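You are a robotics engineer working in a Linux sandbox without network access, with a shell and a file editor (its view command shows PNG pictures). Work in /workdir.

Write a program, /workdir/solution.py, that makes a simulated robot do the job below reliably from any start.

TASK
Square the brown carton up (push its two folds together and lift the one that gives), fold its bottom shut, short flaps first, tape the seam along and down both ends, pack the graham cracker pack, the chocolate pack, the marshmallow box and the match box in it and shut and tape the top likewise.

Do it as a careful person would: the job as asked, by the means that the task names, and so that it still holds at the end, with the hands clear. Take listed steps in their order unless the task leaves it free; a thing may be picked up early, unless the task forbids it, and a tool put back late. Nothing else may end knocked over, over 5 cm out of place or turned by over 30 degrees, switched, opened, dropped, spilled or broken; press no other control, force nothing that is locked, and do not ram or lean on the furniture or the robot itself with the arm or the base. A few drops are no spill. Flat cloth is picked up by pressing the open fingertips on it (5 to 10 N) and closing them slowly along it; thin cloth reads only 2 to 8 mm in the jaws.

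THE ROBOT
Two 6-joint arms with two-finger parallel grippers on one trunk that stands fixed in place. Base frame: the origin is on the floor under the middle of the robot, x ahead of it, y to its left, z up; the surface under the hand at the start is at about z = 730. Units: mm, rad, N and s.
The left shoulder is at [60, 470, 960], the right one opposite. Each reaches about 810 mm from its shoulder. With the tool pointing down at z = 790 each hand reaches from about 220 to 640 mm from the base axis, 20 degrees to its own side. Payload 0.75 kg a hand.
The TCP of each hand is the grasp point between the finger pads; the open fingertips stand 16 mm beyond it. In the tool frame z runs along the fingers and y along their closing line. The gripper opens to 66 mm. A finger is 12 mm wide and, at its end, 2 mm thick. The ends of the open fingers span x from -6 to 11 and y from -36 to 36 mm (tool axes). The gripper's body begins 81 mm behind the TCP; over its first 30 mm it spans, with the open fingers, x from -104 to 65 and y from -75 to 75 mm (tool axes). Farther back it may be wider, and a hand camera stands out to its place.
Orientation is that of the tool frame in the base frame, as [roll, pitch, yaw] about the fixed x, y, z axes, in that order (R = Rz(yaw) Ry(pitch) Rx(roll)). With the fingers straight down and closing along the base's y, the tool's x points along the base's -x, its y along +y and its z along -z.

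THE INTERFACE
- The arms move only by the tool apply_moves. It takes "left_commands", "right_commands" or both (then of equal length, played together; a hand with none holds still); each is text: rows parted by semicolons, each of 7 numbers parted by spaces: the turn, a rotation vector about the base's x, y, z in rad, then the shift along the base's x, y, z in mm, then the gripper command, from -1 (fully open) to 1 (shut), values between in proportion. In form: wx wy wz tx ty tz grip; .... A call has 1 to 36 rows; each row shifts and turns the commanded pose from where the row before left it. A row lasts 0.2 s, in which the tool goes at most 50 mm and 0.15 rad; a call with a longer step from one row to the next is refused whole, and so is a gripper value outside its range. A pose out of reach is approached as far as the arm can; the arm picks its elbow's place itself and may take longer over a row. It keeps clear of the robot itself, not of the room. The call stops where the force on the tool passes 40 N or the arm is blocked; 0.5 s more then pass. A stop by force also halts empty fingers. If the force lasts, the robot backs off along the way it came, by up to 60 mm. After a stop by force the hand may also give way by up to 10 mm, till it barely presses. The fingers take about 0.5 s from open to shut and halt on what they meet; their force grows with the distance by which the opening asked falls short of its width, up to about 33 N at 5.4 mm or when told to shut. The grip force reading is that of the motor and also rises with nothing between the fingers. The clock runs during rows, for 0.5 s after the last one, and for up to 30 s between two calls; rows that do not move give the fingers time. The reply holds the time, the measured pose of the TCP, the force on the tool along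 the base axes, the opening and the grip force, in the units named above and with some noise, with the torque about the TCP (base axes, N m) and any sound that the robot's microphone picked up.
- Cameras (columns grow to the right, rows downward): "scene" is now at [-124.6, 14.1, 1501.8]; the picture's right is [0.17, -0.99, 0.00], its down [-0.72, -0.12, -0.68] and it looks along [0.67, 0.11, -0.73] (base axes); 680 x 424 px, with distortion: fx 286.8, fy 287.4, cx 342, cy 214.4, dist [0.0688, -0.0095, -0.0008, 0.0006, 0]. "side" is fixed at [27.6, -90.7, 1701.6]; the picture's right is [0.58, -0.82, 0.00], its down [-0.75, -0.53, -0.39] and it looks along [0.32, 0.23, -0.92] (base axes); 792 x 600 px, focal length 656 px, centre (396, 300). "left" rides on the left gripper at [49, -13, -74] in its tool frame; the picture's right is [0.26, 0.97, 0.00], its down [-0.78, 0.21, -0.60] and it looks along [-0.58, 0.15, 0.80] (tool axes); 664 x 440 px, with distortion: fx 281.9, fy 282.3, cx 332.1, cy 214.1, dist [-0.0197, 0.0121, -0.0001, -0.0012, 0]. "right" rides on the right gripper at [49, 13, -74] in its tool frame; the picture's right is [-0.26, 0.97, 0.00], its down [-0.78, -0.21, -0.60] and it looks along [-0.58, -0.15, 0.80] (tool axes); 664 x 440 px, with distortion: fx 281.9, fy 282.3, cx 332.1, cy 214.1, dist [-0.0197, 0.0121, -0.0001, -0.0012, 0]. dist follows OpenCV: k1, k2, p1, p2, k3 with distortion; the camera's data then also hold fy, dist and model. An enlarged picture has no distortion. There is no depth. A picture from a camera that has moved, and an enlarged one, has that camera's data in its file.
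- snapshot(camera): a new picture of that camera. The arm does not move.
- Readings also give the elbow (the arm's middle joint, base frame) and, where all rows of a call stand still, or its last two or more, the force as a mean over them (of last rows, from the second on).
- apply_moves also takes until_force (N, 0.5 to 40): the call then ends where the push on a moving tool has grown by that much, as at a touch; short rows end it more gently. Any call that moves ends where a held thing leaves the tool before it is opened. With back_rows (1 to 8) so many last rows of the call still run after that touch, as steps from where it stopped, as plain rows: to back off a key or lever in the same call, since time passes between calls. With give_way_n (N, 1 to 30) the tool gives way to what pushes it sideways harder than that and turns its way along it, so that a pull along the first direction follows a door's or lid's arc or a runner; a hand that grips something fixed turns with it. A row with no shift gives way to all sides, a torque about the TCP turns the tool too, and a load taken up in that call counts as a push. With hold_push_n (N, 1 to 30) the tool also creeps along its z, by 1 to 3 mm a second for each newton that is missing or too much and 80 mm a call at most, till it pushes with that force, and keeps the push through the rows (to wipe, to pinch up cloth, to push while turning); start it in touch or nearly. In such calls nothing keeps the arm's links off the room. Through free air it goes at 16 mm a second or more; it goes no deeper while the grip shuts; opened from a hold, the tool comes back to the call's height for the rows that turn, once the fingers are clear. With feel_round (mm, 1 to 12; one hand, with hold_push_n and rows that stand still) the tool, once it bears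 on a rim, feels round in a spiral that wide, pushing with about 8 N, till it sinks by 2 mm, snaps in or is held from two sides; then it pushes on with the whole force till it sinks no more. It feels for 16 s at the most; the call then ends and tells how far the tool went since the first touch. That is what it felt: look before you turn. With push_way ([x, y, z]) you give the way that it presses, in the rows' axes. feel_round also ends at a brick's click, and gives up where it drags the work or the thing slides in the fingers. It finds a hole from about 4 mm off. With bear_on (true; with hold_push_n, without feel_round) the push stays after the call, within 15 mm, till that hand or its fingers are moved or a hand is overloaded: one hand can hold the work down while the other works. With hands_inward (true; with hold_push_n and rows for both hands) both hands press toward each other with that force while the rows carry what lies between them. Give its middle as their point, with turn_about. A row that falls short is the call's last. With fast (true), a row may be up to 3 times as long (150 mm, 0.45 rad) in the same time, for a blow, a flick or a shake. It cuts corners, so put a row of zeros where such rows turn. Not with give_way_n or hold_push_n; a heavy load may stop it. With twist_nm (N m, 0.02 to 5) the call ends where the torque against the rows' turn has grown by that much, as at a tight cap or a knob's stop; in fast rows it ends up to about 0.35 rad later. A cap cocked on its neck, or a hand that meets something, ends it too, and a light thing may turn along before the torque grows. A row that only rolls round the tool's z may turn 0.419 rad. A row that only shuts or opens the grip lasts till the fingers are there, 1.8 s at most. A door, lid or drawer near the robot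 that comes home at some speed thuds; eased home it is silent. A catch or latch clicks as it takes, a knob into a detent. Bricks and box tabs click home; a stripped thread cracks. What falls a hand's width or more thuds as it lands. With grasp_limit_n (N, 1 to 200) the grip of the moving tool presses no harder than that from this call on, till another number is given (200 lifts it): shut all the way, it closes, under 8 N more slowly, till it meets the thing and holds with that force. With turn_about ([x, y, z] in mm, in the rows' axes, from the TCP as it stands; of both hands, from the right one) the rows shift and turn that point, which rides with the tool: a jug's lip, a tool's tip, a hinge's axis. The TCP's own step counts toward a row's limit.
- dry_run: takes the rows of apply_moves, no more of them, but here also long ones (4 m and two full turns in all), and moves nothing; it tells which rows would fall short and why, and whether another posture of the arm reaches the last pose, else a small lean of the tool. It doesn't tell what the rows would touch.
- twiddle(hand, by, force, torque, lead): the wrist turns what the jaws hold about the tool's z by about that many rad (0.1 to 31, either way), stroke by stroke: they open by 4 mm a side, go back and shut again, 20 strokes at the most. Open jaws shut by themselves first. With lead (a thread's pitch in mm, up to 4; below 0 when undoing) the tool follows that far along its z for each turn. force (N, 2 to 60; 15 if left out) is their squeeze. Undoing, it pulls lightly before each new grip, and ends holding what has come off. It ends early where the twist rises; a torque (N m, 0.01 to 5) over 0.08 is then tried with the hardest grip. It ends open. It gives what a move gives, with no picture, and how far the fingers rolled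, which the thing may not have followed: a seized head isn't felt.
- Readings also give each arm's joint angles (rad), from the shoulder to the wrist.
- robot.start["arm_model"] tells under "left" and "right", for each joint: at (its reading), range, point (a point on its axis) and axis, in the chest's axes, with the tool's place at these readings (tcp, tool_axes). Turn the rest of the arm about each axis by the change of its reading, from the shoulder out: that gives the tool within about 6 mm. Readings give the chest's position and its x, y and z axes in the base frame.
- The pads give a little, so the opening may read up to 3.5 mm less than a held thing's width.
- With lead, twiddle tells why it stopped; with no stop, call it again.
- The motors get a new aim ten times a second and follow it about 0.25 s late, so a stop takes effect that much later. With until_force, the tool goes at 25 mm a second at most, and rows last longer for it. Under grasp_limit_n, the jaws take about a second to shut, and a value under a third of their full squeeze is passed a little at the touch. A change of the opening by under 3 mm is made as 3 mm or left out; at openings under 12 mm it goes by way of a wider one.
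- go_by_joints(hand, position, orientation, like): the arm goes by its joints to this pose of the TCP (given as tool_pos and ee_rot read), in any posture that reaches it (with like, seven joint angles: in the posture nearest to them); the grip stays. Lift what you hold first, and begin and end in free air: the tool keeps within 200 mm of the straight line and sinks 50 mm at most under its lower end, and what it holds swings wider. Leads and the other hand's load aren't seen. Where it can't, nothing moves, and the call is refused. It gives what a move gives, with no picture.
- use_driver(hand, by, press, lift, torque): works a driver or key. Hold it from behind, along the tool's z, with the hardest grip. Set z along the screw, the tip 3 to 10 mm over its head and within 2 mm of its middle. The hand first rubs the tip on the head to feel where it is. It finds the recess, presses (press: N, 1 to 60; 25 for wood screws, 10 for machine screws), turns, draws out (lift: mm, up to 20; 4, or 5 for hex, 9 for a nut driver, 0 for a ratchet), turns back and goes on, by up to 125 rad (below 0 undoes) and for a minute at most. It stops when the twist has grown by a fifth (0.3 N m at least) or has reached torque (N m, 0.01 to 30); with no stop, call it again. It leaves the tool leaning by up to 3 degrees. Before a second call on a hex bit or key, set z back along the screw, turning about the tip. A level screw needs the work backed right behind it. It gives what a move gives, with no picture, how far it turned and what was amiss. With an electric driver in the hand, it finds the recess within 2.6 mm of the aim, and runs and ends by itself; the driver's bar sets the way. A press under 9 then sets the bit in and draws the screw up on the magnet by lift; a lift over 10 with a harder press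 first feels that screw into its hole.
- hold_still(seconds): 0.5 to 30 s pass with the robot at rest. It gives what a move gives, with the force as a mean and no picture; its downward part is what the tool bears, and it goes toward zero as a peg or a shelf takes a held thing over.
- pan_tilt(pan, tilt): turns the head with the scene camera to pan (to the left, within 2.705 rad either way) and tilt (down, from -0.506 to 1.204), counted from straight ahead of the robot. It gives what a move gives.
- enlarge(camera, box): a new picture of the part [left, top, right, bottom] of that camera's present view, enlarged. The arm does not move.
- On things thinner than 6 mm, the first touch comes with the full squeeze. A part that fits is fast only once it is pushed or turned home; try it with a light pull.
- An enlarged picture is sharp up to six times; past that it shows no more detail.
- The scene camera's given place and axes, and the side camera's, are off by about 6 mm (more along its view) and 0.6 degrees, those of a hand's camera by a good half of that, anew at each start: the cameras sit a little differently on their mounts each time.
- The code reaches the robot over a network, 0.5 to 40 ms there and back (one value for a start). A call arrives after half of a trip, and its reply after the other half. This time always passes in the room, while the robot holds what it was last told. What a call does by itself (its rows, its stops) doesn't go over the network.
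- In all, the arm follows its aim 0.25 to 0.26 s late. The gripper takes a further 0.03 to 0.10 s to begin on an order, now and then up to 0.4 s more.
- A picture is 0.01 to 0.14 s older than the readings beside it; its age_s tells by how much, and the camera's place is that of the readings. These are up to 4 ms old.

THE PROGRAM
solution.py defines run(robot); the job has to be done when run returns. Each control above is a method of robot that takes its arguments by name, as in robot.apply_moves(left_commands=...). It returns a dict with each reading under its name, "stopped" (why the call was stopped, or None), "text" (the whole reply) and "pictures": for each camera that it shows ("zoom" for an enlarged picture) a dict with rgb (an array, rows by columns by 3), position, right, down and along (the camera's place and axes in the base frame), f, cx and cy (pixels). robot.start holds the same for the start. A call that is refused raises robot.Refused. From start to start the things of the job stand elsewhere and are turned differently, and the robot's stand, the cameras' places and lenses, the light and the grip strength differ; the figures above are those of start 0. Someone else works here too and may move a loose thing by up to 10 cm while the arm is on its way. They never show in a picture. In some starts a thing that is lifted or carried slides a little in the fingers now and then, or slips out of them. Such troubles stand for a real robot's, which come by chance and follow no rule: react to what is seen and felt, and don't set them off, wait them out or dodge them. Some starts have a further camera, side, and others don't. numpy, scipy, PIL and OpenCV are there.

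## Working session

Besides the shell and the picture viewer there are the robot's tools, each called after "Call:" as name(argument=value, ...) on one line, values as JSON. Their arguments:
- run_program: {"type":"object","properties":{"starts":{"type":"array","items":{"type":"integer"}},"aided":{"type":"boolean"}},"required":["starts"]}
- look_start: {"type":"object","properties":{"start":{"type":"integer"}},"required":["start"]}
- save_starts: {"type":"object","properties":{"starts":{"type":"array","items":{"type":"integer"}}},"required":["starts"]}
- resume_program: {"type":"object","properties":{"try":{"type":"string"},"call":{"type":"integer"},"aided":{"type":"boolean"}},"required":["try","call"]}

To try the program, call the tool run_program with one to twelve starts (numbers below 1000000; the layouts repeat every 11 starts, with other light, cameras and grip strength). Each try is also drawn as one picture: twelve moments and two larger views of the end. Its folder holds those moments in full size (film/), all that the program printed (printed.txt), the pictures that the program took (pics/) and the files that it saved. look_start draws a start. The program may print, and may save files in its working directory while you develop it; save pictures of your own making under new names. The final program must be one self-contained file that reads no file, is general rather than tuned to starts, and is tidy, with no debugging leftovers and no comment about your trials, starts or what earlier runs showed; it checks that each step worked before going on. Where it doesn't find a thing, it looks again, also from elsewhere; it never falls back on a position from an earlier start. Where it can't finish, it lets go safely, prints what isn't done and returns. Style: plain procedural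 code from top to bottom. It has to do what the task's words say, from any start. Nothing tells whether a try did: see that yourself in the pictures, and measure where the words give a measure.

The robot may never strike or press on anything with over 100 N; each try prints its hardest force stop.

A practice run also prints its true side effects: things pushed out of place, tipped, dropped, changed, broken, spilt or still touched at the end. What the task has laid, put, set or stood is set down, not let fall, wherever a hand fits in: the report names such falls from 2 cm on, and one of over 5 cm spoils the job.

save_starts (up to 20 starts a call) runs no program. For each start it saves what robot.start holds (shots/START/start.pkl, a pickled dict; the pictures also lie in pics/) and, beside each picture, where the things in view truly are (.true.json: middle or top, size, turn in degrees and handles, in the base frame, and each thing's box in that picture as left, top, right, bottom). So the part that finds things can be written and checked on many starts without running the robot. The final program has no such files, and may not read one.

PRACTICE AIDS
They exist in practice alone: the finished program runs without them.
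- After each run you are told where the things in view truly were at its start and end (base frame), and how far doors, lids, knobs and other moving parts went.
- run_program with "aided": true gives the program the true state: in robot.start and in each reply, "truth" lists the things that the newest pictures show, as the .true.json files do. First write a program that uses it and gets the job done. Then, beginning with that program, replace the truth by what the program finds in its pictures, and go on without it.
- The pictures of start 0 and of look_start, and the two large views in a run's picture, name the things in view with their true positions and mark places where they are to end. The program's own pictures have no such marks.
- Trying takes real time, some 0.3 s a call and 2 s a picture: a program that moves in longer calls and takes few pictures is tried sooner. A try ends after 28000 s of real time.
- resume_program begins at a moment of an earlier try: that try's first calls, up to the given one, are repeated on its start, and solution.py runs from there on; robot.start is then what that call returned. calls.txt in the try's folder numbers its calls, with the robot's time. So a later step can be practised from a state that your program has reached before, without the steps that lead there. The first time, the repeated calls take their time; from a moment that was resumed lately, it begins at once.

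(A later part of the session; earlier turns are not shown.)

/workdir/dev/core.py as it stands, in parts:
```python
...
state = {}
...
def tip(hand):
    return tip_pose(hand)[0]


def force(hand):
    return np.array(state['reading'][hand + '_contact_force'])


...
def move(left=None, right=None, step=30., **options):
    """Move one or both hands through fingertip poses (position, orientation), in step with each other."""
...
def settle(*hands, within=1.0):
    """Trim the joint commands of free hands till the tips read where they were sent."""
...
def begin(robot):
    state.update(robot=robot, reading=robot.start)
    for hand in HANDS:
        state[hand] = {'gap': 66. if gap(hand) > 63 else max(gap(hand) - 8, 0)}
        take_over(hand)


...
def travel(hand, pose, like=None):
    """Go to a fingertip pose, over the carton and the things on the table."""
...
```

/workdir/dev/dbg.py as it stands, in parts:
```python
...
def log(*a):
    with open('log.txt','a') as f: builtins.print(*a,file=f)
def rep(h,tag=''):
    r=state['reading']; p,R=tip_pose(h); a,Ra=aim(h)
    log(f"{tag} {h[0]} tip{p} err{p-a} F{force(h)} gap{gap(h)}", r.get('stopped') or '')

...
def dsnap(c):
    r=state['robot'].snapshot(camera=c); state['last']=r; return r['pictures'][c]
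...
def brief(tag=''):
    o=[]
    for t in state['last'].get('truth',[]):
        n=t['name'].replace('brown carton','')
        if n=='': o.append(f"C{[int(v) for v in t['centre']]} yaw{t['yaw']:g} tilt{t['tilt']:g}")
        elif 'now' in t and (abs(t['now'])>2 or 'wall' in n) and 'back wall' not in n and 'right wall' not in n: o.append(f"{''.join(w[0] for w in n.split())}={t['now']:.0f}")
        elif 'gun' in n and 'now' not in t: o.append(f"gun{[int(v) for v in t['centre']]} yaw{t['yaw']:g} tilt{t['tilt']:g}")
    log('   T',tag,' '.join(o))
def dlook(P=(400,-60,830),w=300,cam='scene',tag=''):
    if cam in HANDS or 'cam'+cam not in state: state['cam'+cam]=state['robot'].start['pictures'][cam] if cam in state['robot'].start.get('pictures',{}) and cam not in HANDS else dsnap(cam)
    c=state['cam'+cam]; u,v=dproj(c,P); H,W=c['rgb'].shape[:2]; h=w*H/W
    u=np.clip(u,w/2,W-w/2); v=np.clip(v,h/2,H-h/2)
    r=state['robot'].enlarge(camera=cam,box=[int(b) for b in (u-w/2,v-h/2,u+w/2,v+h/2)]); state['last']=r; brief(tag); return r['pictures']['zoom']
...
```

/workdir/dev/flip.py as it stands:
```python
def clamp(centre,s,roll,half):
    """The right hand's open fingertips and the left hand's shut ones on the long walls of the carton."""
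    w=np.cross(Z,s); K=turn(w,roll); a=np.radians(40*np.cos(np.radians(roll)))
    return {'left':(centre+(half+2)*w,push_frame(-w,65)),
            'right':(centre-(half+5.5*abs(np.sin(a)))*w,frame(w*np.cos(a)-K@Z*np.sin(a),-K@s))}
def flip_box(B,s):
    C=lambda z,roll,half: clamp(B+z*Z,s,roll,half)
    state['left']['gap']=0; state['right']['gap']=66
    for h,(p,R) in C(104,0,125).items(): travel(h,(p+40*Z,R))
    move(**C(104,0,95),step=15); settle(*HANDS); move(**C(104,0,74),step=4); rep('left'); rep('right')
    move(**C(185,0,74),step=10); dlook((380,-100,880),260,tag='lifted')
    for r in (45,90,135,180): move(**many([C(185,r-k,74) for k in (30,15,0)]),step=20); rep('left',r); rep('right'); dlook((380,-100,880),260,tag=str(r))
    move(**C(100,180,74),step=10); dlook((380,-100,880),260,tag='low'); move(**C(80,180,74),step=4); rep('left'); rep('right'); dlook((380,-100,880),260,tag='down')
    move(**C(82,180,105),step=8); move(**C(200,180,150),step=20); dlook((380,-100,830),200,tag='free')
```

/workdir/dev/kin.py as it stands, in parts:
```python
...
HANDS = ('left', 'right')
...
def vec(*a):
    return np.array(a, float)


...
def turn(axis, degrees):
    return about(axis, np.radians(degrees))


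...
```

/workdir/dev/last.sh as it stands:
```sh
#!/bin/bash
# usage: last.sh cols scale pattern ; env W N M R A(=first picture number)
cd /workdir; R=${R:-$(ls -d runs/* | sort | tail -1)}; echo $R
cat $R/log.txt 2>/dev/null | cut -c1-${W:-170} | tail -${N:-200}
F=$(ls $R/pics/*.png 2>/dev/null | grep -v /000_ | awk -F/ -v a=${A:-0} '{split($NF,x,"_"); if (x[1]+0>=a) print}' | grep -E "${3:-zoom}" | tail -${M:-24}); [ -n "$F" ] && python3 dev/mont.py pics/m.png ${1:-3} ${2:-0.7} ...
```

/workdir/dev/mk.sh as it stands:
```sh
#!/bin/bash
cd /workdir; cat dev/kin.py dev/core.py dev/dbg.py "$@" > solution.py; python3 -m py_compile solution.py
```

```bash
cd /workdir; for f in sq up fold e14 e16 gn2 e27 tp e32 e33 geo mont; do echo "#### $f"; cat dev/$f.py; done
```

```text
#### sq
def table_touch(*hands):
    todo=list(hands)
    for k in range(12):
        move(**{h:(aim(h)[0]-2*Z,aim(h)[1]) for h in todo})
        todo=[h for h in todo if tip(h)[2]-aim(h)[0][2]<4]
        if not todo: break
def edge_frame(d,lean):
    R=frame(leaning(d,lean),np.cross(Z,d))
    return R if R[:,0]@d>0 else R@np.diag([-1,-1,1])
def ang():
    dsnap('scene'); t=truth('brown carton left wall') or truth('brown carton right wall'); return t['now'] if t else 180-truth('brown carton back wall')['now']
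def carton():
    t=truth('brown carton'); C=vec(*t['centre'][:2],TABLE); e=turn(Z,t['yaw'])@X; return C,e,np.cross(Z,e)
def drag(C,yaw,C2,yaw2):
    def poses(t,z):
        c=C+(C2-C)*t; e=turn(Z,yaw+(yaw2-yaw)*t)@X
        return {'left':(c-70*e+z*Z,edge_frame(-Y,18)),'right':(c+215*e+z*Z,edge_frame(Y,18))}
    jaws(0,0); swing(**poses(0,140)); move(**poses(0,35),step=20); move(**poses(0,9),step=6)
    ts=np.linspace(0,1,5)[1:]
    move(**{h:[poses(t,9)[h] for t in ts] for h in HANDS},step=12); move(**poses(1,25),step=8); move(**poses(1,130)); dlook(tag='dragged')
def square():
    C,e,n=carton(); L=C-115*e; F=C+275*e
    RL=edge_frame(e,18); RR=near('right',F+30*Z,leaning(-e,25),e); oR=-33*RR[:,1]*np.sign(RR[:,1]@e)
    jaws(0,66)
    swing(left=(L-13*e+130*Z,RL),right=(F+oR+16*e+130*Z,RR)); move(left=(L-13*e+12*Z,RL),right=(F+oR+16*e+12*Z,RR)); settle(*HANDS)
    table_touch(*HANDS); zr=tip('right')[2]-oR[2]
    go('right',(F+oR+12*e+(zr-TABLE+10)*Z,RR),step=5); settle('right',within=0.6)
    for k in range(12):
        shift('right',-2.5*e)
        if (tip('right')-aim('right')[0])@e>3.5: break
    P0=tip('right'); log('contact',P0-oR,zr); H=P0-160*e-5.6*Z
    def arc(th,s): a=np.radians(th); return H+(160-s)*(np.cos(a)*e+np.sin(a)*Z)
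    pl=aim('left')[0]
    move(left=[(pl+9*e,RL),(pl+16*e,RL)],right=[(arc(4,12),RR),(arc(8,22),RR)],step=3)
    move(left=[(pl+15*e,RL),(pl+12*e,RL)],right=[(arc(14,20),RR),(arc(22,16),RR)],step=4); rep('right'); rep('left'); log(ang())
    RL2=edge_frame(e,26)
    move(left=(pl+3*Z+6*e,RL2),right=(arc(30,12),RR),step=10); rep('left')
    go('right',[(arc(th,s),RR) for th,s in ((40,11),(50,10),(60,9),(70,7),(77,6))],step=8); rep('right'); rep('left'); dlook(tag='77')
    pl,RL=aim('left'); go('left',[(pl-6*e+5*Z,RL),(pl+60*Z-25*e,RL)],step=6); go('left',(pl+230*Z-160*e,RL),step=25); dlook(tag='left away')
    go('right',[(arc(th,6),RR) for th in (85,95,105,113,121)],step=8); rep('right'); dlook(tag='121')
    p=arc(124,0); p[2]=H[2]+113-6; go('right',(p,RR),step=6); rep('right'); dlook(tag='135')
    shift('right',120*Z,25); dlook(tag='rest')
#### up
def hang(C,e,n,theta,goal=vec(375,-70,0),skew=45):
    a=np.radians(theta); g=vec(80*np.cos(a),-95,80*np.sin(a)+2)
    c0=C+80*np.cos(a)*e+(80*np.sin(a)+3)*Z; P0=c0+turn(Z,np.degrees(np.arctan2(e[1],e[0])))@g; hinge=P0+45*n
    yaw0=np.degrees(np.arctan2(e[1],e[0])); yaw1=-180-skew
    K=lambda yaw,pitch: turn(Z,yaw)@turn(X,-pitch)
    def at(t,yaw,pitch,clear,T):
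        c=c0+(goal-c0)*t; p=np.radians(pitch); c[2]=TABLE+131*np.sin(p)+82*np.cos(p)+clear
        return c+K(yaw,pitch)@g,K(yaw,pitch)@T
    def stages(T):
        out=[(P0,K(yaw0,25)@T),(hinge+K(yaw0,25)@vec(0,-45,0),K(yaw0,25)@T),at(0,yaw0,25,30,T)]
        for t in np.linspace(0,1,7)[1:]: out.append(at(t,yaw0+(-135-yaw0)*t*t,25+65*t,35,T))
        for t in np.linspace(0,1,7)[1:]: out.append(at(1,-135+(yaw1+135)*t,90,35-10*t,T))
        return out
    best=None
    for s in (1,-1):
        T=frame(Y,s*Z); st=stages(T); first=(P0-65*n+8*Z,st[0][1]); q=posture('right',first)
        pl=None if q is None else plan({'right':st},20,{'right':q})
        if pl and (best is None or np.abs(np.array(pl['right'])[:,5]).max()<best[0]): best=np.abs(np.array(pl['right'])[:,5]).max(),st,first,T
    _,st,first,T=best
    jaws(right=56); swing(right=(first[0]+120*Z-40*Y,first[1])); go('right',first); go('right',st[0],step=15); settle('right')
    state['right']['gap']=0; go('right',st[1],step=6); jaws(right=0); rep('right')
    go('right',st[2],step=12)
    go('right',st[3:],step=20); rep('right')
    go('right',at(1,yaw1,90,2,T),step=6); rep('right')
    jaws(right=40); shift('right',70*Z); shift('right',-150*Y+30*Z)
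#### fold
def box_now():
    dsnap('scene'); t=truth('brown carton inside')
    if MOCK(): return vec(375,-70,TABLE),turn(Z,-45)@X
    s=turn(Z,t['yaw'])@X
    return vec(*t['top'][:2],TABLE),s*np.sign(s[0])
def push_frame(u,lean,cam_down=True):
    R=frame(leaning(u,lean),np.cross(Z,u))
    return R if (R[2,0]<0)==cam_down else R@np.diag([-1,-1,1])
def short_arc(B,s,hz,phi,r=55,off=0,lean=48):
    a=np.radians(phi); out={}
    for h,u in (('right',-s),('left',s)):
        d=np.sin(a)*u+np.cos(a)*Z; nrm=-np.cos(a)*u+np.sin(a)*Z; R=push_frame(u,lean)
        out[h]=(B-113*u+hz*Z+r*d+(2+off+5.5*abs(R[:,0]@nrm))*nrm,R)
    return out
def many(poses): return {h:[p[h] for p in poses] for h in HANDS}
def side_frame(toward,lean,cam_down=True):
    return push_frame(unit(toward),lean,cam_down)
def support(R,nrm): return 5.5*abs(R[:,0]@nrm)+2*abs(R[:,1]@nrm)
def long_arc(B,s,hz,phi,RR,r=62,off=0,along=(0,0)):
    w=np.cross(Z,s); a=np.radians(phi); out={}
    for (h,u),al in zip((('left',-w),('right',w)),along):
        d=np.sin(a)*u+np.cos(a)*Z; nrm=-np.cos(a)*u+np.sin(a)*Z; R=RR[h]
        out[h]=(B+al*s-81.5*u+hz*Z+r*d+(2+off+support(R,nrm))*nrm,R)
    return out
def yaw_box(B,s,B2,skew2,hz=182):
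    y0=np.degrees(np.arctan2(s[1],s[0])); out=[]
    def at(t,dz):
        K=turn(Z,y0+(-skew2-y0)*t); return B+(B2-B)*t+K@vec(0,-81.5,hz+50+dz),K@DOWN
    jaws(right=50); swing(right=at(0,90)); go('right',at(0,0),step=15); settle('right'); jaws(right=0)
    go('right',[at(0,25),at(.5,28),at(1,25)],step=15); go('right',at(1,0),step=6); rep('right'); jaws(right=40); shift('right',90*Z)
def fold_long(B,s,hz):
    w=np.cross(Z,s); L=lambda tag='': dlook((400,-70,900),240,tag=tag)
    RR={'left':side_frame(-w+0.3*s,48),'right':side_frame(w-0.2*s,48)}
    A=lambda *a,**k: long_arc(B,s,hz,*a,RR,**k)
    state['left']['gap']=state['right']['gap']=0
    swing(**{h:(p+70*Z,R) for h,(p,R) in A(0,off=18).items()}); move(**A(0,off=14)); settle(*HANDS)
    move(**many([A(0,off=-5)]+[A(ph,off=-6) for ph in (15,30,45,60,75,90)]),step=8); rep('left'); rep('right'); L()
    state['robot'].hold_still(seconds=10)
    move(**many([A(ph) for ph in (80,60,40)]),step=15); move(**{h:(aim(h)[0]+40*Z+60*sg*w,aim(h)[1]) for h,sg in zip(HANDS,(1,-1))}); L('held')
def hold_pose(B,s,hz,along,up,lean=50,skew=40):
    d=turn(Z,-skew)@s; R=push_frame(d,lean)
    return B+along*s+(hz+2+up+5.5*np.sin(np.radians(lean)))*Z,R
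def fold_hold(B,s,hz):
    w=np.cross(Z,s); L=lambda tag='': dlook((400,-70,900),240,tag=tag)
    RR={'left':side_frame(-w+0.3*s,48),'right':side_frame(w-0.2*s,48)}
    A=lambda *a,**k: long_arc(B,s,hz,*a,RR,along=(-10,25),**k)
    state['left']['gap']=state['right']['gap']=0
    for h,(p,R) in A(0,off=18).items(): travel(h,(p+70*Z,R))
    move(**A(0,off=14)); settle(*HANDS)
    move(**many([A(0,off=-5)]+[A(ph,off=-6) for ph in (15,30,45,60,75,90)]),step=8); rep('left'); rep('right'); L()
    state['robot'].hold_still(seconds=10)
    go('left',[A(ph)['left'] for ph in (80,60,40)],step=15); state['left']['gap']=66
    def H(side,up): p,R=hold_pose(B,s,hz,-45,up); return p+side*w,R
    go('left',[H(25,75)]); go('left',[H(14,45),H(6,22),H(0,0),H(0,-22)],step=8); rep('left'); L('left on')
    p,R=aim('right'); go('right',[(p+25*Z,R),(p+70*Z-70*w,R)],step=15); L('right off')
#### e14
def run(robot):
    begin(robot); th=ang() if not MOCK() else 90; C,e,n=carton(); log(th)
    if MOCK(): C=vec(396,-20,730)
    hang(C,e,n,th)
    B,s=box_now(); log(B,s); L=lambda tag='': dlook((400,-70,900),240,tag=tag); A=lambda *a,**k: short_arc(B,s,178,*a,**k)
    jaws(0,0); swing(**{h:(p+50*Z,R) for h,(p,R) in A(0,off=14).items()}); move(**A(0,off=12)); settle(*HANDS); L()
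    for ph in (15,30,50,70,90,105,118):
        move(**many([A(ph-7),A(ph)]),step=8); rep('left',ph); rep('right'); L()
    for hold in (0.5,10,30):
        robot.hold_still(seconds=hold)
        move(**many([A(ph) for ph in (100,80,60,40,25)]),step=15); L('held %g'%hold)
        if hold<30: move(**many([A(ph) for ph in (40,60,80,100,118)]),step=12)
#### e16
def run(robot):
    begin(robot); B,s=box_now(); log(B,s); w=np.cross(Z,s); L=lambda tag='': dlook((400,-70,900),240,tag=tag)
    A=lambda *a,**k: short_arc(B,s,178,*a,**k)
    if MOCK(): swing(**A(50))
    move(**A(60,r=45,lean=32),step=12)
    for ph in (90,120,135,150,165):
        move(**many([A(ph-15,r=42,lean=32),A(ph,r=42,lean=32 if ph<140 else 25)]),step=6); rep('left',ph); rep('right'); L()
    robot.hold_still(seconds=12)
    move(**many([A(ph,r=42,lean=32) for ph in (140,120,100,80,60)]),step=10); L('held')
    move(**{h:(aim(h)[0]+90*Z,aim(h)[1]) for h in HANDS})
    RR={'left':side_frame(-w-0.7*s*-1,45),'right':side_frame(w,45)}
    A=lambda *a,**k: long_arc(B,s,182,*a,RR,**k)
    swing(**{h:(p+70*Z,R) for h,(p,R) in A(0,off=18).items()}); move(**A(0,off=14)); settle(*HANDS)
    for ph in (15,30,45,60,75,90,97):
        move(**many([A(ph-7),A(ph)]),step=6); rep('left',ph); rep('right'); L()
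        if not MOCK() and truth('brown carton front bottom flap')['now']<ph-20: return
    robot.hold_still(seconds=10)
    move(**many([A(ph) for ph in (80,60,40,25)]),step=15); L('held')
#### gn2
from scipy.optimize import least_squares
ROLLER=vec(141.5,-50.5,0)
def gatt(yaw,pitch,roll=90): return turn(Z,yaw)@turn(Y,pitch)@turn(X,roll)
def set_grip(x0,lean,flip=False,z0=-24):
    Rt=turn(Y,lean)@DOWN@(np.diag([-1,-1,1]) if flip else np.eye(3))   # tool in gun axes
    state['inhand']=state['nominal']=(Rt.T@(ROLLER-vec(x0,-18,z0)),Rt.T)
def gp(ro,G):
    r,T=state['inhand']; R=G@T.T; return ro-R@r,R
def gun_read():
    p,R=tip_pose('right'); r,T=state['inhand']; return p+R@r,R@T
def gun_true():
    G0=gun_read()[1]
    t=truth('red tape gun')
    if MOCK() or not t: return gun_read()
    c=vec(*t['centre']); d=vec(*t['handles'][0])-c
    def res(v):
        G=Rotation.from_rotvec(v).as_matrix()@G0
        return np.r_[G@vec(-94,-18,0)-d,1.0*(np.degrees(np.arccos(G[2,2]))-t['tilt']),np.hypot(*G[:2,0])*(np.degrees(wrap(np.arctan2(G[1,0],G[0,0])-np.radians(t['yaw'])))),v*2]
    G=Rotation.from_rotvec(least_squares(res,np.zeros(3)).x).as_matrix()@G0
    return c+G@ROLLER,G
def calibrate(use=True):
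    find_true('red tape gun'); p,R=tip_pose('right'); ro,G=gun_true(); r0,T0=state['nominal']
    if use: state['inhand']=(R.T@(ro-p),R.T@G)
    log('inhand (gun axes) roller off',T0.T@(R.T@(ro-p)-r0),'turn',np.degrees(rotvec(T0.T@R.T@G)))
def on_nose(xy,G):
    c=abs(G[2,2]); return gp(vec(*xy[:2],TABLE+29*c+12*np.sqrt(1-c*c)),G)
def take_gun(c,yaw):
    Rg=turn(Z,yaw); ro=c+Rg@ROLLER; P,R=gp(ro,Rg)
    state['right']['gap']=50; swing(right=(P-130*R[:,2],R))
    go('right',(P-50*R[:,2],R)); go('right',(P,R),step=10); settle('right')
    jaws(right=0); rep('right'); calibrate(False)
    go('right',[on_nose(ro+t*vec(-20,40,0),gatt(yaw-(yaw+10)*t,40*t,90*t)) for t in np.linspace(0.1,1,10)],step=15); rep('right'); qs('right'); calibrate(False)
    return ro+vec(-20,40,0)
#### e27
GUN_AT=(vec(480,-450,759),60)
def turn_gun(c,yaw,c2,yaw2):
    set_grip(-60,0,z0=-16)
    def at(t,dz=0):
        Rg=turn(Z,yaw+(yaw2-yaw)*t); p,R=gp(c+(c2-c)*t+Rg@ROLLER,Rg); return p+dz*Z,R
    state['right']['gap']=50; travel('right',at(0,120)); go('right',at(0,45)); go('right',at(0),step=10); settle('right'); jaws(right=0)
    go('right',[at(t,1) for t in np.linspace(0,1,7)[1:]],step=12); settle('right'); jaws(right=50); go('right',at(1,110))
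def lift_gun(skew):
    c,yaw=GUN_AT; set_grip(-50,-36,z0=-12); Rg=turn(Z,yaw); ro=c+Rg@ROLLER; P,R=gp(ro,Rg)
    state['right']['gap']=50; travel('right',(P+90*Z,R)); go('right',(P+35*Z,R)); go('right',(P,R),step=10); settle('right'); jaws(right=0); rep('right'); calibrate(False)
    go('right',[on_nose(ro,gatt(yaw-(yaw+10)*t,55*t,90*t)) for t in np.linspace(0,1,11)[1:]],step=15); qs('right'); calibrate(False)
    return ro
#### tp
heard=[]
def text():
    for l in state['reading'].get('text','').split('\n'):
        if l.startswith('heard'): heard.append(l[7:])
def brief0(t=''): pass
def tape_setup(B,skew,h):
    global brief; brief=brief0
    s=turn(Z,-skew)@X; w=np.cross(Z,s); W=B+117*s+h*Z
    def L(tag='',cam=None,always=True):
        dlook((400,-100,900),260,'side') if cam=='side' else dlook((380,-100,880),200,'scene') if cam else dsnap('scene')
        ro,G=gun_true(); r=ro-W; t=truth('brown carton inside')
        if always or heard: log(tag,'roller %.0f %.0f %.0f'%(r@s,r@w,r[2]),'pitch %.0f'%np.degrees(np.arctan2(-G[2,0],G[:,0]@s)),'tq %.2f'%(state['reading']['right_ft_torque']@w),'F',np.round(force('right')),'gap',gap('right'),heard,t and (t['top'][:2],t['yaw']))
        heard.clear()
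    P=lambda out,dz,pitch,side=0: gp(W+out*s+dz*Z+side*w,gatt(-skew,pitch))
    return s,w,W,L,P
def lift_gun2(c,yaw,grip=(-60,-45,True,-14)):
    set_grip(*grip); Rg=turn(Z,yaw); ro=c+Rg@ROLLER; P,R=gp(ro,Rg)
    state['right']['gap']=64; travel('right',(P+100*Z,R),like=vec(0,0,0,-1.8,-.8,-2.5)); go('right',(P+35*Z,R)); go('right',(P,R),step=10); settle('right'); jaws(right=0); calibrate(False)
    go('right',[on_nose(ro,gatt(yaw-(yaw+5)*t,55*t,90*t)) for t in np.linspace(0,1,11)[1:]],step=15); calibrate(False)
    return ro
#### e32
def run(robot):
    begin(robot); B=vec(362,-122.5,730); s,w,W,L,P=tape_setup(B,12,184)
    if MOCK(): swing(left=hold_pose(B,s,182,-45,0),right=(vec(400,-300,1050),DOWN))
    shift('left',-27*Z,6); state['bulk']=(B,s,vec(120,86,190))
    ro=lift_gun2(vec(480,-451,759),60)
    go('right',gp(vec(520,-350,800),gatt(-8,60)),step=15); qs('right'); a=state['right']['q']; b=posture('right',P(25,0,80,-170))
    for q in np.linspace(a,b,6):
        p,R=forward('right',q); r,T=state['inhand']; log('  roller',p+TIP*R[:,2]+R@r,(R@T)[:,0])
    swing(right=P(25,0,80,-170)); qs('right')
    go('right',[P(25,25,85,-80),P(25,25,85)],step=20); settle('right',within=2); calibrate()
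    go('right',[P(25,25,85),P(22,-58,85)],step=8); settle('right',within=2); L('free')
    for o in (5,-5,-15,-25): go('right',P(o,-58,85),step=4); L('press%d'%o)
    for z in (-50,-42,-34,-26,-18,-10,-2): go('right',P(-25,z,85),step=4); L('up')
    go('right',[P(20,-8,85),P(20,22,85),P(-8,22,80)],step=8); settle('right',within=2); calibrate(); L('above',1)
    go('right',P(-8,22,80),step=8); settle('right',within=2); go('right',P(-8,2,80),step=4); L('down')
    go('right',P(-70,2,80),step=4); L('top')
    shift('left',60*Z); go('left',(vec(400,250,1050),aim('left')[1])); L('left off')
    go('right',[P(-228,2,65)],step=5); L('top2')
    go('right',[P(-228,25,65),P(-262,25,45),P(-262,0,25)],step=8); settle('right',within=2); calibrate()
    H=lambda up: hold_pose(B,s,182,30,up,lean=55,skew=80)
    swing(left=H(70)); go('left',H(5)); go('left',H(-26),step=6); go('right',P(-258,-4,22),step=4); settle('right',within=2); L('free')
    for o in (-240,-232,-224): go('right',P(o,-4,22),step=4); L('pressed')
    for z in (-12,-20,-28,-36,-44,-52,-60): go('right',P(-224,z,22),step=4); L('down')
    go('right',[P(-262,-55,25),P(-262,0,35)],step=6); L('off');  go('right',[P(-262,60,45),P(-262,60,60,-120)],step=12); L('away',1)
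#### e33
def run(robot):
    global brief
    b0=brief; begin(robot); B=vec(361,-120.5,730); s,w,W,L,P=tape_setup(B,12,184); brief=b0; set_grip(-60,-45,True,-14)
    if MOCK(): swing(left=hold_pose(B,s,182,30,0,lean=55,skew=80),right=P(-262,60,60,-120))
    shift('left',70*Z); state['bulk']=(B,s,vec(120,86,190)); go('right',P(-120,60,70,-120)); settle('right',within=2); calibrate()
    ro,G=gun_true(); log('gun',ro,G); state['gunpose']=(ro,G); peek2('left',ro-G@vec(70,-30,0),G[:,2],260,330,'sideon'); ro,G=gun_true(); pickle.dump((ro,G),open('gun.pkl','wb'))
    travel('left',(vec(330,250,1000),DOWN))
    go('right',P(25,0,80,-170)); set_grip(-60,-45,True,-14); yaw=55; ro=vec(480,-450,759)+turn(Z,yaw)@ROLLER
    swing(right=gp(vec(520,-350,800),gatt(-8,60)),like=vec(0,0,0,-2,-.8,.8))
    go('right',[on_nose(ro,gatt(yaw-(yaw+5)*t,55*t,90*t)) for t in np.linspace(1,0,11)],step=15); rep('right'); jaws(right=64); shift('right',110*Z); dlook(ro,260,tag='gun down')
    flip_box(B,s)
#### geo
import numpy as np, json, cv2
from PIL import Image
def cam(path):
    c=json.load(open(path.replace('.png','.json')))
    for k in('position','right','down','along'): c[k]=np.array(c[k])
    c['rgb']=np.array(Image.open(path).convert('RGB')); return c
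def ray(c,uv):
    uv=np.asarray(uv,float).reshape(-1,2)
    K=np.array([[c['f'],0,c['cx']],[0,c.get('fy',c['f']),c['cy']],[0,0,1]])
    xy=cv2.undistortPoints(uv.reshape(-1,1,2),K,np.array(c.get('dist',[0]*5),float)).reshape(-1,2)
    return xy[:,:1]*c['right']+xy[:,1:]*c['down']+c['along']
def onz(c,uv,z):
    d=ray(c,uv); return c['position']+d*((z-c['position'][2])/d[:,2])[:,None]
def project(c,P):
    P=np.asarray(P,float).reshape(-1,3)-c['position']
    Q=np.stack([P@c['right'],P@c['down'],P@c['along']],-1)
    K=np.array([[c['f'],0,c['cx']],[0,c.get('fy',c['f']),c['cy']],[0,0,1]])
    return cv2.projectPoints(Q,np.zeros(3),np.zeros(3),K,np.array(c.get('dist',[0]*5),float))[0].reshape(-1,2)
def ortho(c,cx,cy,yaw,w,h,z,s=3):
    a=np.radians(yaw); X,Y=np.meshgrid(np.arange(-w/2,w/2,1/s),-np.arange(-h/2,h/2,1/s))
    P=np.stack([cx+X*np.cos(a)-Y*np.sin(a),cy+X*np.sin(a)+Y*np.cos(a),X*0+z],-1)
    uv=project(c,P).reshape(X.shape+(2,)).astype(np.float32)
    im=cv2.remap(c['rgb'],uv[...,0],uv[...,1],cv2.INTER_LINEAR)
    for x in range(int(-w/2/20)*20,int(w/2),20):
        u=int((x+w/2)*s); im[:,u]=im[:,u]*0.7+70; cv2.putText(im,str(x),(u+2,10),0,0.35,(255,255,0))
    for y in range(int(-h/2/20)*20,int(h/2),20):
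        v=int((-y+h/2)*s)
        if v<im.shape[0]: im[v]=im[v]*0.7+70; cv2.putText(im,str(y),(2,v-2),0,0.35,(255,255,0))
    return im
#### mont
import sys,glob,os
from PIL import Image, ImageDraw
# usage: mont.py out cols scale files...
out,cols,scale=sys.argv[1],int(sys.argv[2]),float(sys.argv[3]); fs=sys.argv[4:]
ims=[Image.open(f).convert('RGB') for f in fs]
ims=[i.resize((int(i.width*scale),int(i.height*scale)),Image.LANCZOS) if scale!=1 else i for i in ims]
w=max(i.width for i in ims);h=max(i.height for i in ims)
W=Image.new('RGB',(w*cols,h*((len(ims)+cols-1)//cols)))
for k,(i,f) in enumerate(zip(ims,fs)):
    ImageDraw.Draw(i).text((3,3),os.path.basename(f),fill=(255,255,0)); W.paste(i,(w*(k%cols),h*(k//cols)))
W.save(out)
```

```bash
cd /workdir; for r in 064 065 066; do d=$(ls -d runs/${r}*); echo $d; cat $d/log.txt | cut -c1-200 | tail -40; tail -25 $d/printed.txt | cut -c1-200; done; ls runs/066_start10 runs/066_start10/pics | head -40
```

```text
runs/064_start10
inhand (gun axes) roller off [  6.4 -18.2 -20.2] turn [ 1.2  4.8 -4.8]
gun [ 321.7 -213.9  961.8] [[ 0.3  0.9 -0.2]
 [ 0.  -0.2 -1. ]
 [-1.   0.3 -0.1]]
   T sideon C[376, -38, 861] yaw168 tilt90 gun[331, -228, 1112] yaw7 tilt95 fbf=90 rbf=90 bbf=90 lbf=90 lw=91
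 r tip[ 460.1 -512.2  743.6] err[-0.2 -2.7 -1.4] F[-3.4  1.5  1.3] gap21.9 
   T gun down C[376, -38, 861] yaw168 tilt90 gun[475, -433, 759] yaw58 tilt0 btf=2 fbf=90 bbf=90 lw=91 rbf=90 lbf=90
 l tip[391.2 -34.8 824. ] err[14.5 11.8 -4. ] F[-1.3 18.6  1.1] gap65.6 
 r tip[ 347.6 -204.1  822.9] err[ 2.3 -9.7 -5.1] F[ -7.3 -16.6   1.7] gap64.0 
   T clamped C[376, -42, 861] yaw167 tilt90 bbf=90 fbf=90 lbf=90 rbf=90 lw=91
45 l tip[391.8 -34.5 900.4] err[15.2 13.  -4.6] F[-0.2 15.   1.7] gap65.6 
 r tip[ 347.5 -200.7  900.8] err[ 2.  -7.2 -4.2] F[ -5.  -13.1   2. ] gap64.3 
   T 45 C[373, -39, 861] yaw171 tilt90 bbf=90 fbf=90 rbf=90 lbf=90 lw=91
   ASTRAY left [410.2 -25.8 898.4] [34.3 24.3 -6.6]
90 l tip[410.2 -25.8 898.4] err[34.3 24.3 -6.6] F[11.5 18.2 -4.5] gap65.6 
 r tip[ 354.2 -199.9  906. ] err[ 8.1 -9.   1. ] F[ -0.8 -21.4   3.7] gap64.8 
   T 90 C[364, -32, 861] yaw169 tilt90 bbf=90 fbf=90 lbf=90 rbf=90 lw=91
   ASTRAY left [415.9 -20.6 896.8] [39.4 27.  -8.2]
135 l tip[415.9 -20.6 896.8] err[39.4 27.  -8.2] F[ 8.8 20.6 -4.1] gap65.3 
 r tip[ 346.3 -200.3  898.1] err[ 0.9 -6.8 -6.9] F[ -8.6 -20.2  -2.9] gap65.9 
   T 135 C[357, -31, 861] yaw161 tilt90 bbf=90 fbf=90 lbf=90 lw=91 rbf=90
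   ASTRAY left [401.4 -25.9 896.3] [24.7 20.7 -8.7]
180 l tip[401.4 -25.9 896.3] err[24.7 20.7 -8.7] F[ 0.2 23.  -0.6] gap65.3 
 r tip[ 352.6 -198.1  917.4] err[ 7.3 -3.8 12.4] F[-11.2 -20.8  17.3] gap65.9 
   T 180 C[361, -29, 865] yaw162 tilt90 bbf=90 fbf=90 lbf=90 ftf=4 lw=91 rbf=90
   STOP stopped in row 3 (right hand): the force on the tool passed its limit at 44 N (the readings are from after the stop); the commanded pose is now the measured one []
   STOP stopped in row 11 (right hand): the force on the tool passed its limit at 40 N (the readings are from after the stop); the commanded pose is now the measured one []
 l tip[406.6 -14.1 845. ] err[-0.1  0.1 -0.2] F[-1.4  0.1  0.9] gap65.6 
 r tip[ 357.  -188.4  915.8] err[ 0. -0.  0.] F[-0.5 -2.3  5.6] gap65.9 
   T down C[362, -19, 861] yaw163 tilt90 bbf=90 ftf=7 fbf=90 lbf=90 lw=91 rbf=90 btf=-6
   STOP stopped in row 9 (right hand): the force on the tool passed its limit at 41 N (the readings are from after the stop); the commanded pose is now the measured one []
   T free C[361, -21, 861] yaw163 tilt90 fbf=90 bbf=90 lbf=90 rbf=90 lw=91
runs/065_start10
 l tip[391.1 -33.5 821.5] err[14.4 13.1 -6.5] F[-0.8 17.4  1.5] gap65.6 
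 r tip[ 349.3 -203.1  822. ] err[ 4.  -8.8 -6. ] F[ -6.1 -16.3   3.7] gap64.0 
104 l tip[389.4 -32.7 822. ] err[ 12.7  13.9 -12. ] F[ 3.6 12.2 -5.1] gap65.6 
 r tip[ 349.4 -201.5  829.7] err[ 4.1 -7.1 -4.3] F[ -3.4 -13.3  -4.1] gap64.0 
   T 104 C[375, -37, 862] yaw167 tilt87 bbf=90 fbf=90 lbf=90 rbf=90 lw=91
110 l tip[390.  -32.8 829.1] err[ 13.3  13.8 -10.9] F[ 4.2 10.2 -5.1] gap65.6 
 r tip[ 349.8 -201.4  836.2] err[ 4.5 -7.1 -3.8] F[ -2.8 -13.1  -3.1] gap64.0 
   T 110 C[374, -36, 867] yaw167 tilt87 bbf=90 fbf=90 lbf=90 rbf=90 lw=91
120 l tip[389.7 -32.3 837.3] err[ 13.   14.3 -12.7] F[ 3.6 12.3 -5.2] gap65.6 
 r tip[ 349.9 -201.   846.9] err[ 4.6 -6.6 -3.1] F[ -4.2 -12.3  -3. ] gap64.0 
   T 120 C[371, -35, 873] yaw167 tilt87 bbf=90 fbf=90 lbf=90 rbf=90 lw=91
135 l tip[390.6 -32.8 852.8] err[ 13.9  13.8 -12.2] F[ 2.9 12.3 -5.4] gap65.6 
 r tip[ 349.2 -201.   861.3] err[ 3.9 -6.6 -3.7] F[ -3.3 -14.   -2.6] gap64.0 
   T 135 C[368, -34, 884] yaw168 tilt87 bbf=90 fbf=90 lbf=90 rbf=90 lw=91
155 l tip[390.9 -32.9 872.6] err[ 14.2  13.7 -12.4] F[ 3.5 11.8 -5.6] gap65.6 
 r tip[ 348.4 -200.3  881.7] err[ 3.1 -5.9 -3.3] F[ -4.3 -11.5  -3.3] gap64.0 
   T 155 C[362, -32, 895] yaw169 tilt86 bbf=90 fbf=90 lbf=90 rbf=90 lw=91
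175 l tip[390.8 -32.9 893.7] err[ 14.1  13.8 -11.3] F[ 3.  12.  -4.4] gap65.6 
 r tip[ 347.9 -200.4  901.7] err[ 2.6 -6.  -3.3] F[ -3.7 -11.5  -2.9] gap64.0 
   T 175 C[353, -31, 902] yaw170 tilt86 fbf=90 bbf=90 lbf=90 lw=91 rbf=90
runs/066_start10
 l tip[390.4 -34.7 828.3] err[13.6 11.5 -5.7] F[-1.7 18.5  2.4] gap0.0 
 r tip[ 347.2 -206.8  828.7] err[  2.3 -10.4  -5.3] F[ -7.1 -18.    2. ] gap64.0 
   T lifted C[374, -42, 861] yaw168 tilt88 bbf=90 fbf=90 lbf=90 rbf=90 lw=91
45 l tip[386.5 -36.2 910.3] err[ 9.7 10.  -4.7] F[ 2.1 12.4 -2. ] gap0.0 
 r tip[ 350.8 -204.2  910.6] err[ 5.7 -8.8 -4.4] F[  0.4 -14.3   2.6] gap64.5 
   T 45 C[351, -43, 870] yaw-180 tilt93 bbf=90 fbf=90 rbf=90 lbf=90 lw=91
90 l tip[395.1 -31.3 916.7] err[18.3 14.9  1.7] F[ 4.7 18.8  0.9] gap0.0 
 r tip[ 354.6 -202.8  914.2] err[  9.  -10.   -0.8] F[  1.1 -19.7  -3.8] gap64.0 
   T 90 C[368, -35, 887] yaw168 tilt99 bbf=90 fbf=90 lbf=90 rbf=90 lw=91
135 l tip[396.3 -32.1 920. ] err[19.5 14.   5. ] F[ 7.3 12.1  0.5] gap0.0 
 r tip[ 343.3 -199.   906.2] err[-1.8 -3.5 -8.8] F[ -6.9 -13.8  -6.4] gap64.8 
   T 135 C[376, -36, 883] yaw155 tilt98 bbf=90 fbf=90 lbf=90 rbf=90 lw=91
180 l tip[396.2 -33.1 921.2] err[19.4 13.1  6.2] F[ 6.4 11.2 -0.8] gap0.0 
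 r tip[ 348.2 -198.9  918.6] err[ 3.3 -2.5  3.6] F[ -7.7 -11.2   9.6] gap64.5 
   T 180 C[367, -37, 864] yaw157 tilt91 fbf=90 bbf=90 lbf=90 rbf=90 lw=91 btf=5
   STOP stopped in row 4 (right hand): the force on the tool passed its limit at 46 N (the readings are from after the stop); the commanded pose is now the measured one []
   T low C[370, -30, 861] yaw157 tilt90 bbf=90 fbf=90 lbf=90 rbf=90 lw=91
   STOP stopped in row 10 (right hand): the force on the tool passed its limit at 40 N (the readings are from after the stop); the commanded pose is now the measured one []
 l tip[407.8 -18.3 848.7] err[-0.1  0.1 -0.2] F[ 0.4 -0.5  0.9] gap0.0 
 r tip[ 355.3 -185.6  919.3] err[ 0. -0.  0.] F[ 0.6 -1.3  4.6] gap64.0 
   T down C[375, -23, 861] yaw157 tilt90 bbf=90 ftf=2 fbf=90 lbf=90 lw=91 rbf=90 btf=-4
   STOP stopped in row 9 (right hand): the force on the tool passed its limit at 41 N (the readings are from after the stop); the commanded pose is now the measured one []
   T free C[374, -25, 861] yaw157 tilt90 fbf=90 bbf=90 rbf=90 lbf=90 btf=-2 lw=91
runs/066_start10:
calls.txt
film
film.png
log.txt
pics
printed.txt
solution.py

runs/066_start10/pics:
352_zoom.json
352_zoom.png
366_scene.json
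366_scene.png
367_zoom.json
367_zoom.png
369_zoom.json
369_zoom.png
371_zoom.json
371_zoom.png
373_zoom.json
373_zoom.png
375_zoom.json
375_zoom.png
379_zoom.json
379_zoom.png
383_zoom.json
383_zoom.png
389_zoom.json
389_zoom.png
```

```bash
cd /workdir; cat > dev/e35.py <<'E'
def run(robot):
    begin(robot); B=vec(361,-120.5,730); s=turn(Z,-12)@X; state['bulk']=(B,s,vec(120,86,190))
    C=lambda z,roll,half: clamp(B+z*Z,s,roll,half)
    state['left']['gap']=0; state['right']['gap']=66
    for h,(p,R) in C(125,0,125).items(): travel(h,(p+40*Z,R))
    move(**C(125,0,95),step=15); settle(*HANDS); move(**C(125,0,74),step=4); rep('left'); rep('right'); dlook((380,-100,880),260,tag='clamped')
    for z in (140,150,160,175,190,205):
        move(**C(z,0,74),step=10); rep('left',z); rep('right'); dlook((380,-100,880),260,tag=str(z))
    for k in range(3):
        robot.hold_still(seconds=2); dsnap('scene'); brief('wait')
E
dev/mk.sh dev/fold.py dev/gn2.py dev/flip.py dev/e35.py; python3 -W ignore dev/mock.py 10
```

```text
mock ok 10 calls 18.6 s
```

Call:
resume_program(try="064_start10", call=302, aided=true)

```text
start 10: the program ran to its end; ended at 486 s after 29 calls; force stops 0; side effects: none; picture: runs/067_start10/film.png
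truly, at the start (base frame, mm): brown carton middle [460.0, 10.0, 732.0], turned -90.0 degrees; graham cracker pack middle [320.0, 268.0, 750.0], turned 77.0 degrees; brown carton inside top [415.0, 10.0, 813.0], turned -90.0 degrees; chocolate pack middle [426.0, 298.0, 743.0], turned 97.0 degrees; marshmallow box middle [516.0, 245.0, 751.0], turned -89.0 degrees; match box middle [670.0, 260.0, 743.0], turned 36.0 degrees; brown carton front bottom flap middle [369.0, 10.0, 732.0], turned to 0.0 degrees (shut 90.0, open 0.0); brown carton left bottom flap middle [373.0, 45.0, 738.0], turned to 0.0 degrees (shut 90.0, open 0.0); brown carton back bottom flap middle [369.0, -150.0, 741.0], turned to 0.0 degrees (shut 90.0, open 0.0); brown carton left wall middle [460.0, 45.0, 738.0], turned to 2.0 degrees (shut 90.0, open 0.0); brown carton back wall middle [460.0, -150.0, 741.0], turned to 178.0 degrees (shut 90.0, open 0.0); brown carton right bottom flap middle [373.0, -185.0, 735.0], turned to -0.0 degrees (shut 90.0, open 0.0); brown carton left top flap middle [547.0, 45.0, 738.0], turned to 0.0 degrees (shut 90.0, open 0.0); brown carton front top flap middle [551.0, 10.0, 732.0], turned to 0.0 degrees (shut 90.0, open 0.0); brown carton back top flap middle [551.0, -150.0, 741.0], turned to 0.0 degrees (shut 90.0, open 0.0)
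truly, at the end (base frame, mm): brown carton middle [372.0, -52.0, 861.0], turned 167.0 degrees; graham cracker pack middle [320.0, 268.0, 750.0], turned 77.0 degrees; brown carton inside top [353.0, -132.0, 906.0], turned 167.0 degrees; chocolate pack middle [426.0, 298.0, 743.0], turned 97.0 degrees; marshmallow box middle [516.0, 245.0, 751.0], turned -89.0 degrees; match box middle [670.0, 260.0, 743.0], turned 36.0 degrees; brown carton back bottom flap middle [347.0, -173.0, 912.0], turned to 90.3 degrees (shut 90.0, open 0.0); brown carton front bottom flap middle [362.0, -92.0, 912.0], turned to 90.2 degrees (shut 90.0, open 0.0); brown carton back wall middle [337.0, -213.0, 861.0], turned to 88.9 degrees (shut 90.0, open 0.0); brown carton left bottom flap middle [428.0, -151.0, 908.0], turned to 90.0 degrees (shut 90.0, open 0.0); brown carton right bottom flap middle [281.0, -114.0, 908.0], turned to 90.0 degrees (shut 90.0, open 0.0); brown carton right wall middle [241.0, -106.0, 861.0], turned to 91.1 degrees (shut 90.0, open 0.0); brown carton left wall middle [468.0, -159.0, 861.0], turned to 91.1 degrees (shut 90.0, open 0.0); brown carton front top flap middle [372.0, -52.0, 770.0], turned to 0.1 degrees (shut 90.0, open 0.0); brown carton back top flap middle [338.0, -211.0, 770.0], turned to 1.6 degrees (shut 90.0, open 0.0); brown carton right top flap middle [241.0, -106.0, 774.0], turned to 0.0 degrees (shut 90.0, open 0.0)
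truly, parts that move: brown carton front bottom flap turns from 90 (shut) to 0 (open) degrees: 0 at the start, 0 to 90.2 on the way, 90.2 at the end; brown carton left bottom flap turns from 90 (shut) to 0 (open) degrees: 0 at the start, 0 to 90.1 on the way, 90 at the end; brown carton back bottom flap turns from 90 (shut) to 0 (open) degrees: 0 at the start, 0 to 90.3 on the way, 90.3 at the end; brown carton left wall turns from 90 (shut) to 0 (open) degrees: 2 at the start, 2 to 91.1 on the way, 91.1 at the end; brown carton back wall turns from 90 (shut) to 0 (open) degrees: 178 at the start, 88.9 to 178 on the way, 88.9 at the end; brown carton right bottom flap turns from 90 (shut) to 0 (open) degrees: -0 at the start, -0 to 90.1 on the way, 90 at the end; brown carton left top flap turns from 90 (shut) to 0 (open) degrees: 0 at the start, 0 to 0 on the way, 0 at the end; brown carton front top flap turns from 90 (shut) to 0 (open) degrees: 0 at the start, 0 to 1.1 on the way, 0.1 at the end
```

```bash
cd /workdir; dev/last.sh 4 0.55
```

```text
runs/067_start10
 l tip[391.2 -33.8 848.3] err[14.3 12.3 -6.7] F[-1.8 19.9  1.5] gap0.0 
 r tip[ 347.4 -205.8  848.7] err[ 2.5 -9.4 -6.3] F[ -7.1 -18.8   2.1] gap64.0 
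   T clamped C[374, -43, 861] yaw168 tilt89 bbf=90 fbf=90 lbf=90 rbf=90 lw=91
140 l tip[391.5 -33.1 859.3] err[ 14.7  13.1 -10.7] F[ 5.4 13.4 -3.8] gap0.0 
 r tip[ 348.2 -204.8  863.6] err[ 3.3 -8.4 -6.4] F[ -4.2 -15.3  -3.6] gap64.0 
   T 140 C[374, -42, 861] yaw168 tilt88 bbf=90 fbf=90 lbf=90 rbf=90 lw=91
150 l tip[391.5 -33.1 867.3] err[ 14.7  13.1 -12.7] F[ 2.8 15.4 -3.8] gap0.0 
 r tip[ 347.9 -204.4  875.3] err[ 3.1 -8.  -4.7] F[ -4.1 -16.8  -2.9] gap64.0 
   T 150 C[374, -42, 861] yaw168 tilt88 bbf=90 fbf=90 lbf=90 rbf=90 lw=91
160 l tip[392.8 -33.9 878.3] err[ 16.   12.3 -11.7] F[ 3.2 17.3 -4.2] gap0.0 
 r tip[ 347.2 -204.8  884.3] err[ 2.3 -8.4 -5.7] F[ -4.6 -17.   -3.1] gap64.0 
   T 160 C[374, -42, 861] yaw168 tilt88 bbf=90 fbf=90 lbf=90 rbf=90 lw=91
175 l tip[392.9 -33.7 896.8] err[16.1 12.4 -8.2] F[ 5.3 13.2 -3.6] gap0.0 
 r tip[ 346.4 -204.8  899.8] err[ 1.6 -8.5 -5.2] F[ -5.  -16.2  -3.1] gap64.0 
   T 175 C[374, -43, 861] yaw168 tilt88 bbf=90 fbf=90 lbf=90 rbf=90 lw=91
190 l tip[392.8 -32.8 910.1] err[16.  13.4 -9.9] F[ 2.7 15.9 -4. ] gap0.0 
 r tip[ 347.2 -204.4  915.4] err[ 2.3 -8.  -4.6] F[ -3.5 -15.7  -3.2] gap64.0 
   T 190 C[374, -43, 861] yaw168 tilt88 bbf=90 fbf=90 lbf=90 rbf=90 lw=91
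205 l tip[376.4 -46.3 933.6] err[-0.4 -0.2 -1.4] F[ 0.5 -0.4 -2.5] gap0.0 
 r tip[ 344.4 -194.9  935. ] err[-0.5  1.4  0. ] F[-0.5 -0.6 -2.6] gap64.0 
   T 205 C[372, -52, 861] yaw167 tilt90 bbf=90 fbf=90 lbf=90 rbf=90 lw=91
   T wait C[372, -52, 861] yaw167 tilt90 bbf=90 fbf=90 lbf=90 rbf=90 lw=91
   T wait C[372, -52, 861] yaw167 tilt90 bbf=90 fbf=90 lbf=90 rbf=90 lw=91
   T wait C[372, -52, 861] yaw167 tilt90 bbf=90 fbf=90 lbf=90 rbf=90 lw=91
```

View /workdir/pics/m.png

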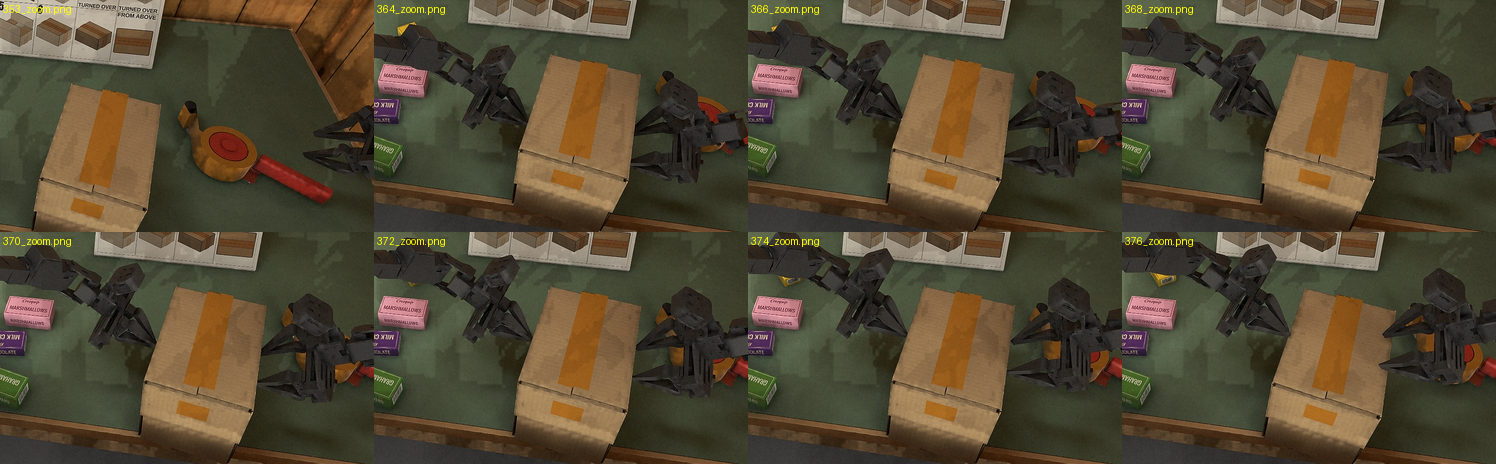

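```bash
cd /workdir; cat > dev/e35.py <<'E'
def run(robot):
    begin(robot); B=vec(361,-120.5,730); s=turn(Z,-12)@X; state['bulk']=(B,s,vec(120,86,190))
    C=lambda z,roll,half: clamp(B+z*Z,s,roll,half)
    state['left']['gap']=0; state['right']['gap']=66
    for h,(p,R) in C(125,0,125).items(): travel(h,(p+40*Z,R))
    for step,half in ((10,74),(10,74),(4,74),(2,74),(10,80),(4,80),(10,66)):
        move(**C(125,0,100),step=15); settle(*HANDS); move(**C(125,0,half),step=4); log('step',step,'half',half,force('left'),force('right'))
        for z in (140,155):
            move(**C(z,0,half),step=step); dsnap('scene'); brief(str((tip('left')[2].round(),tip('right')[2].round(),force('left'),force('right'))))
        robot.hold_still(seconds=2); dsnap('scene'); brief('wait')
        move(**C(120,0,half),step=4)
E
dev/mk.sh dev/fold.py dev/gn2.py dev/flip.py dev/e35.py; python3 -W ignore dev/mock.py 10
```

```text
mock ok 37 calls 62.9 s
```

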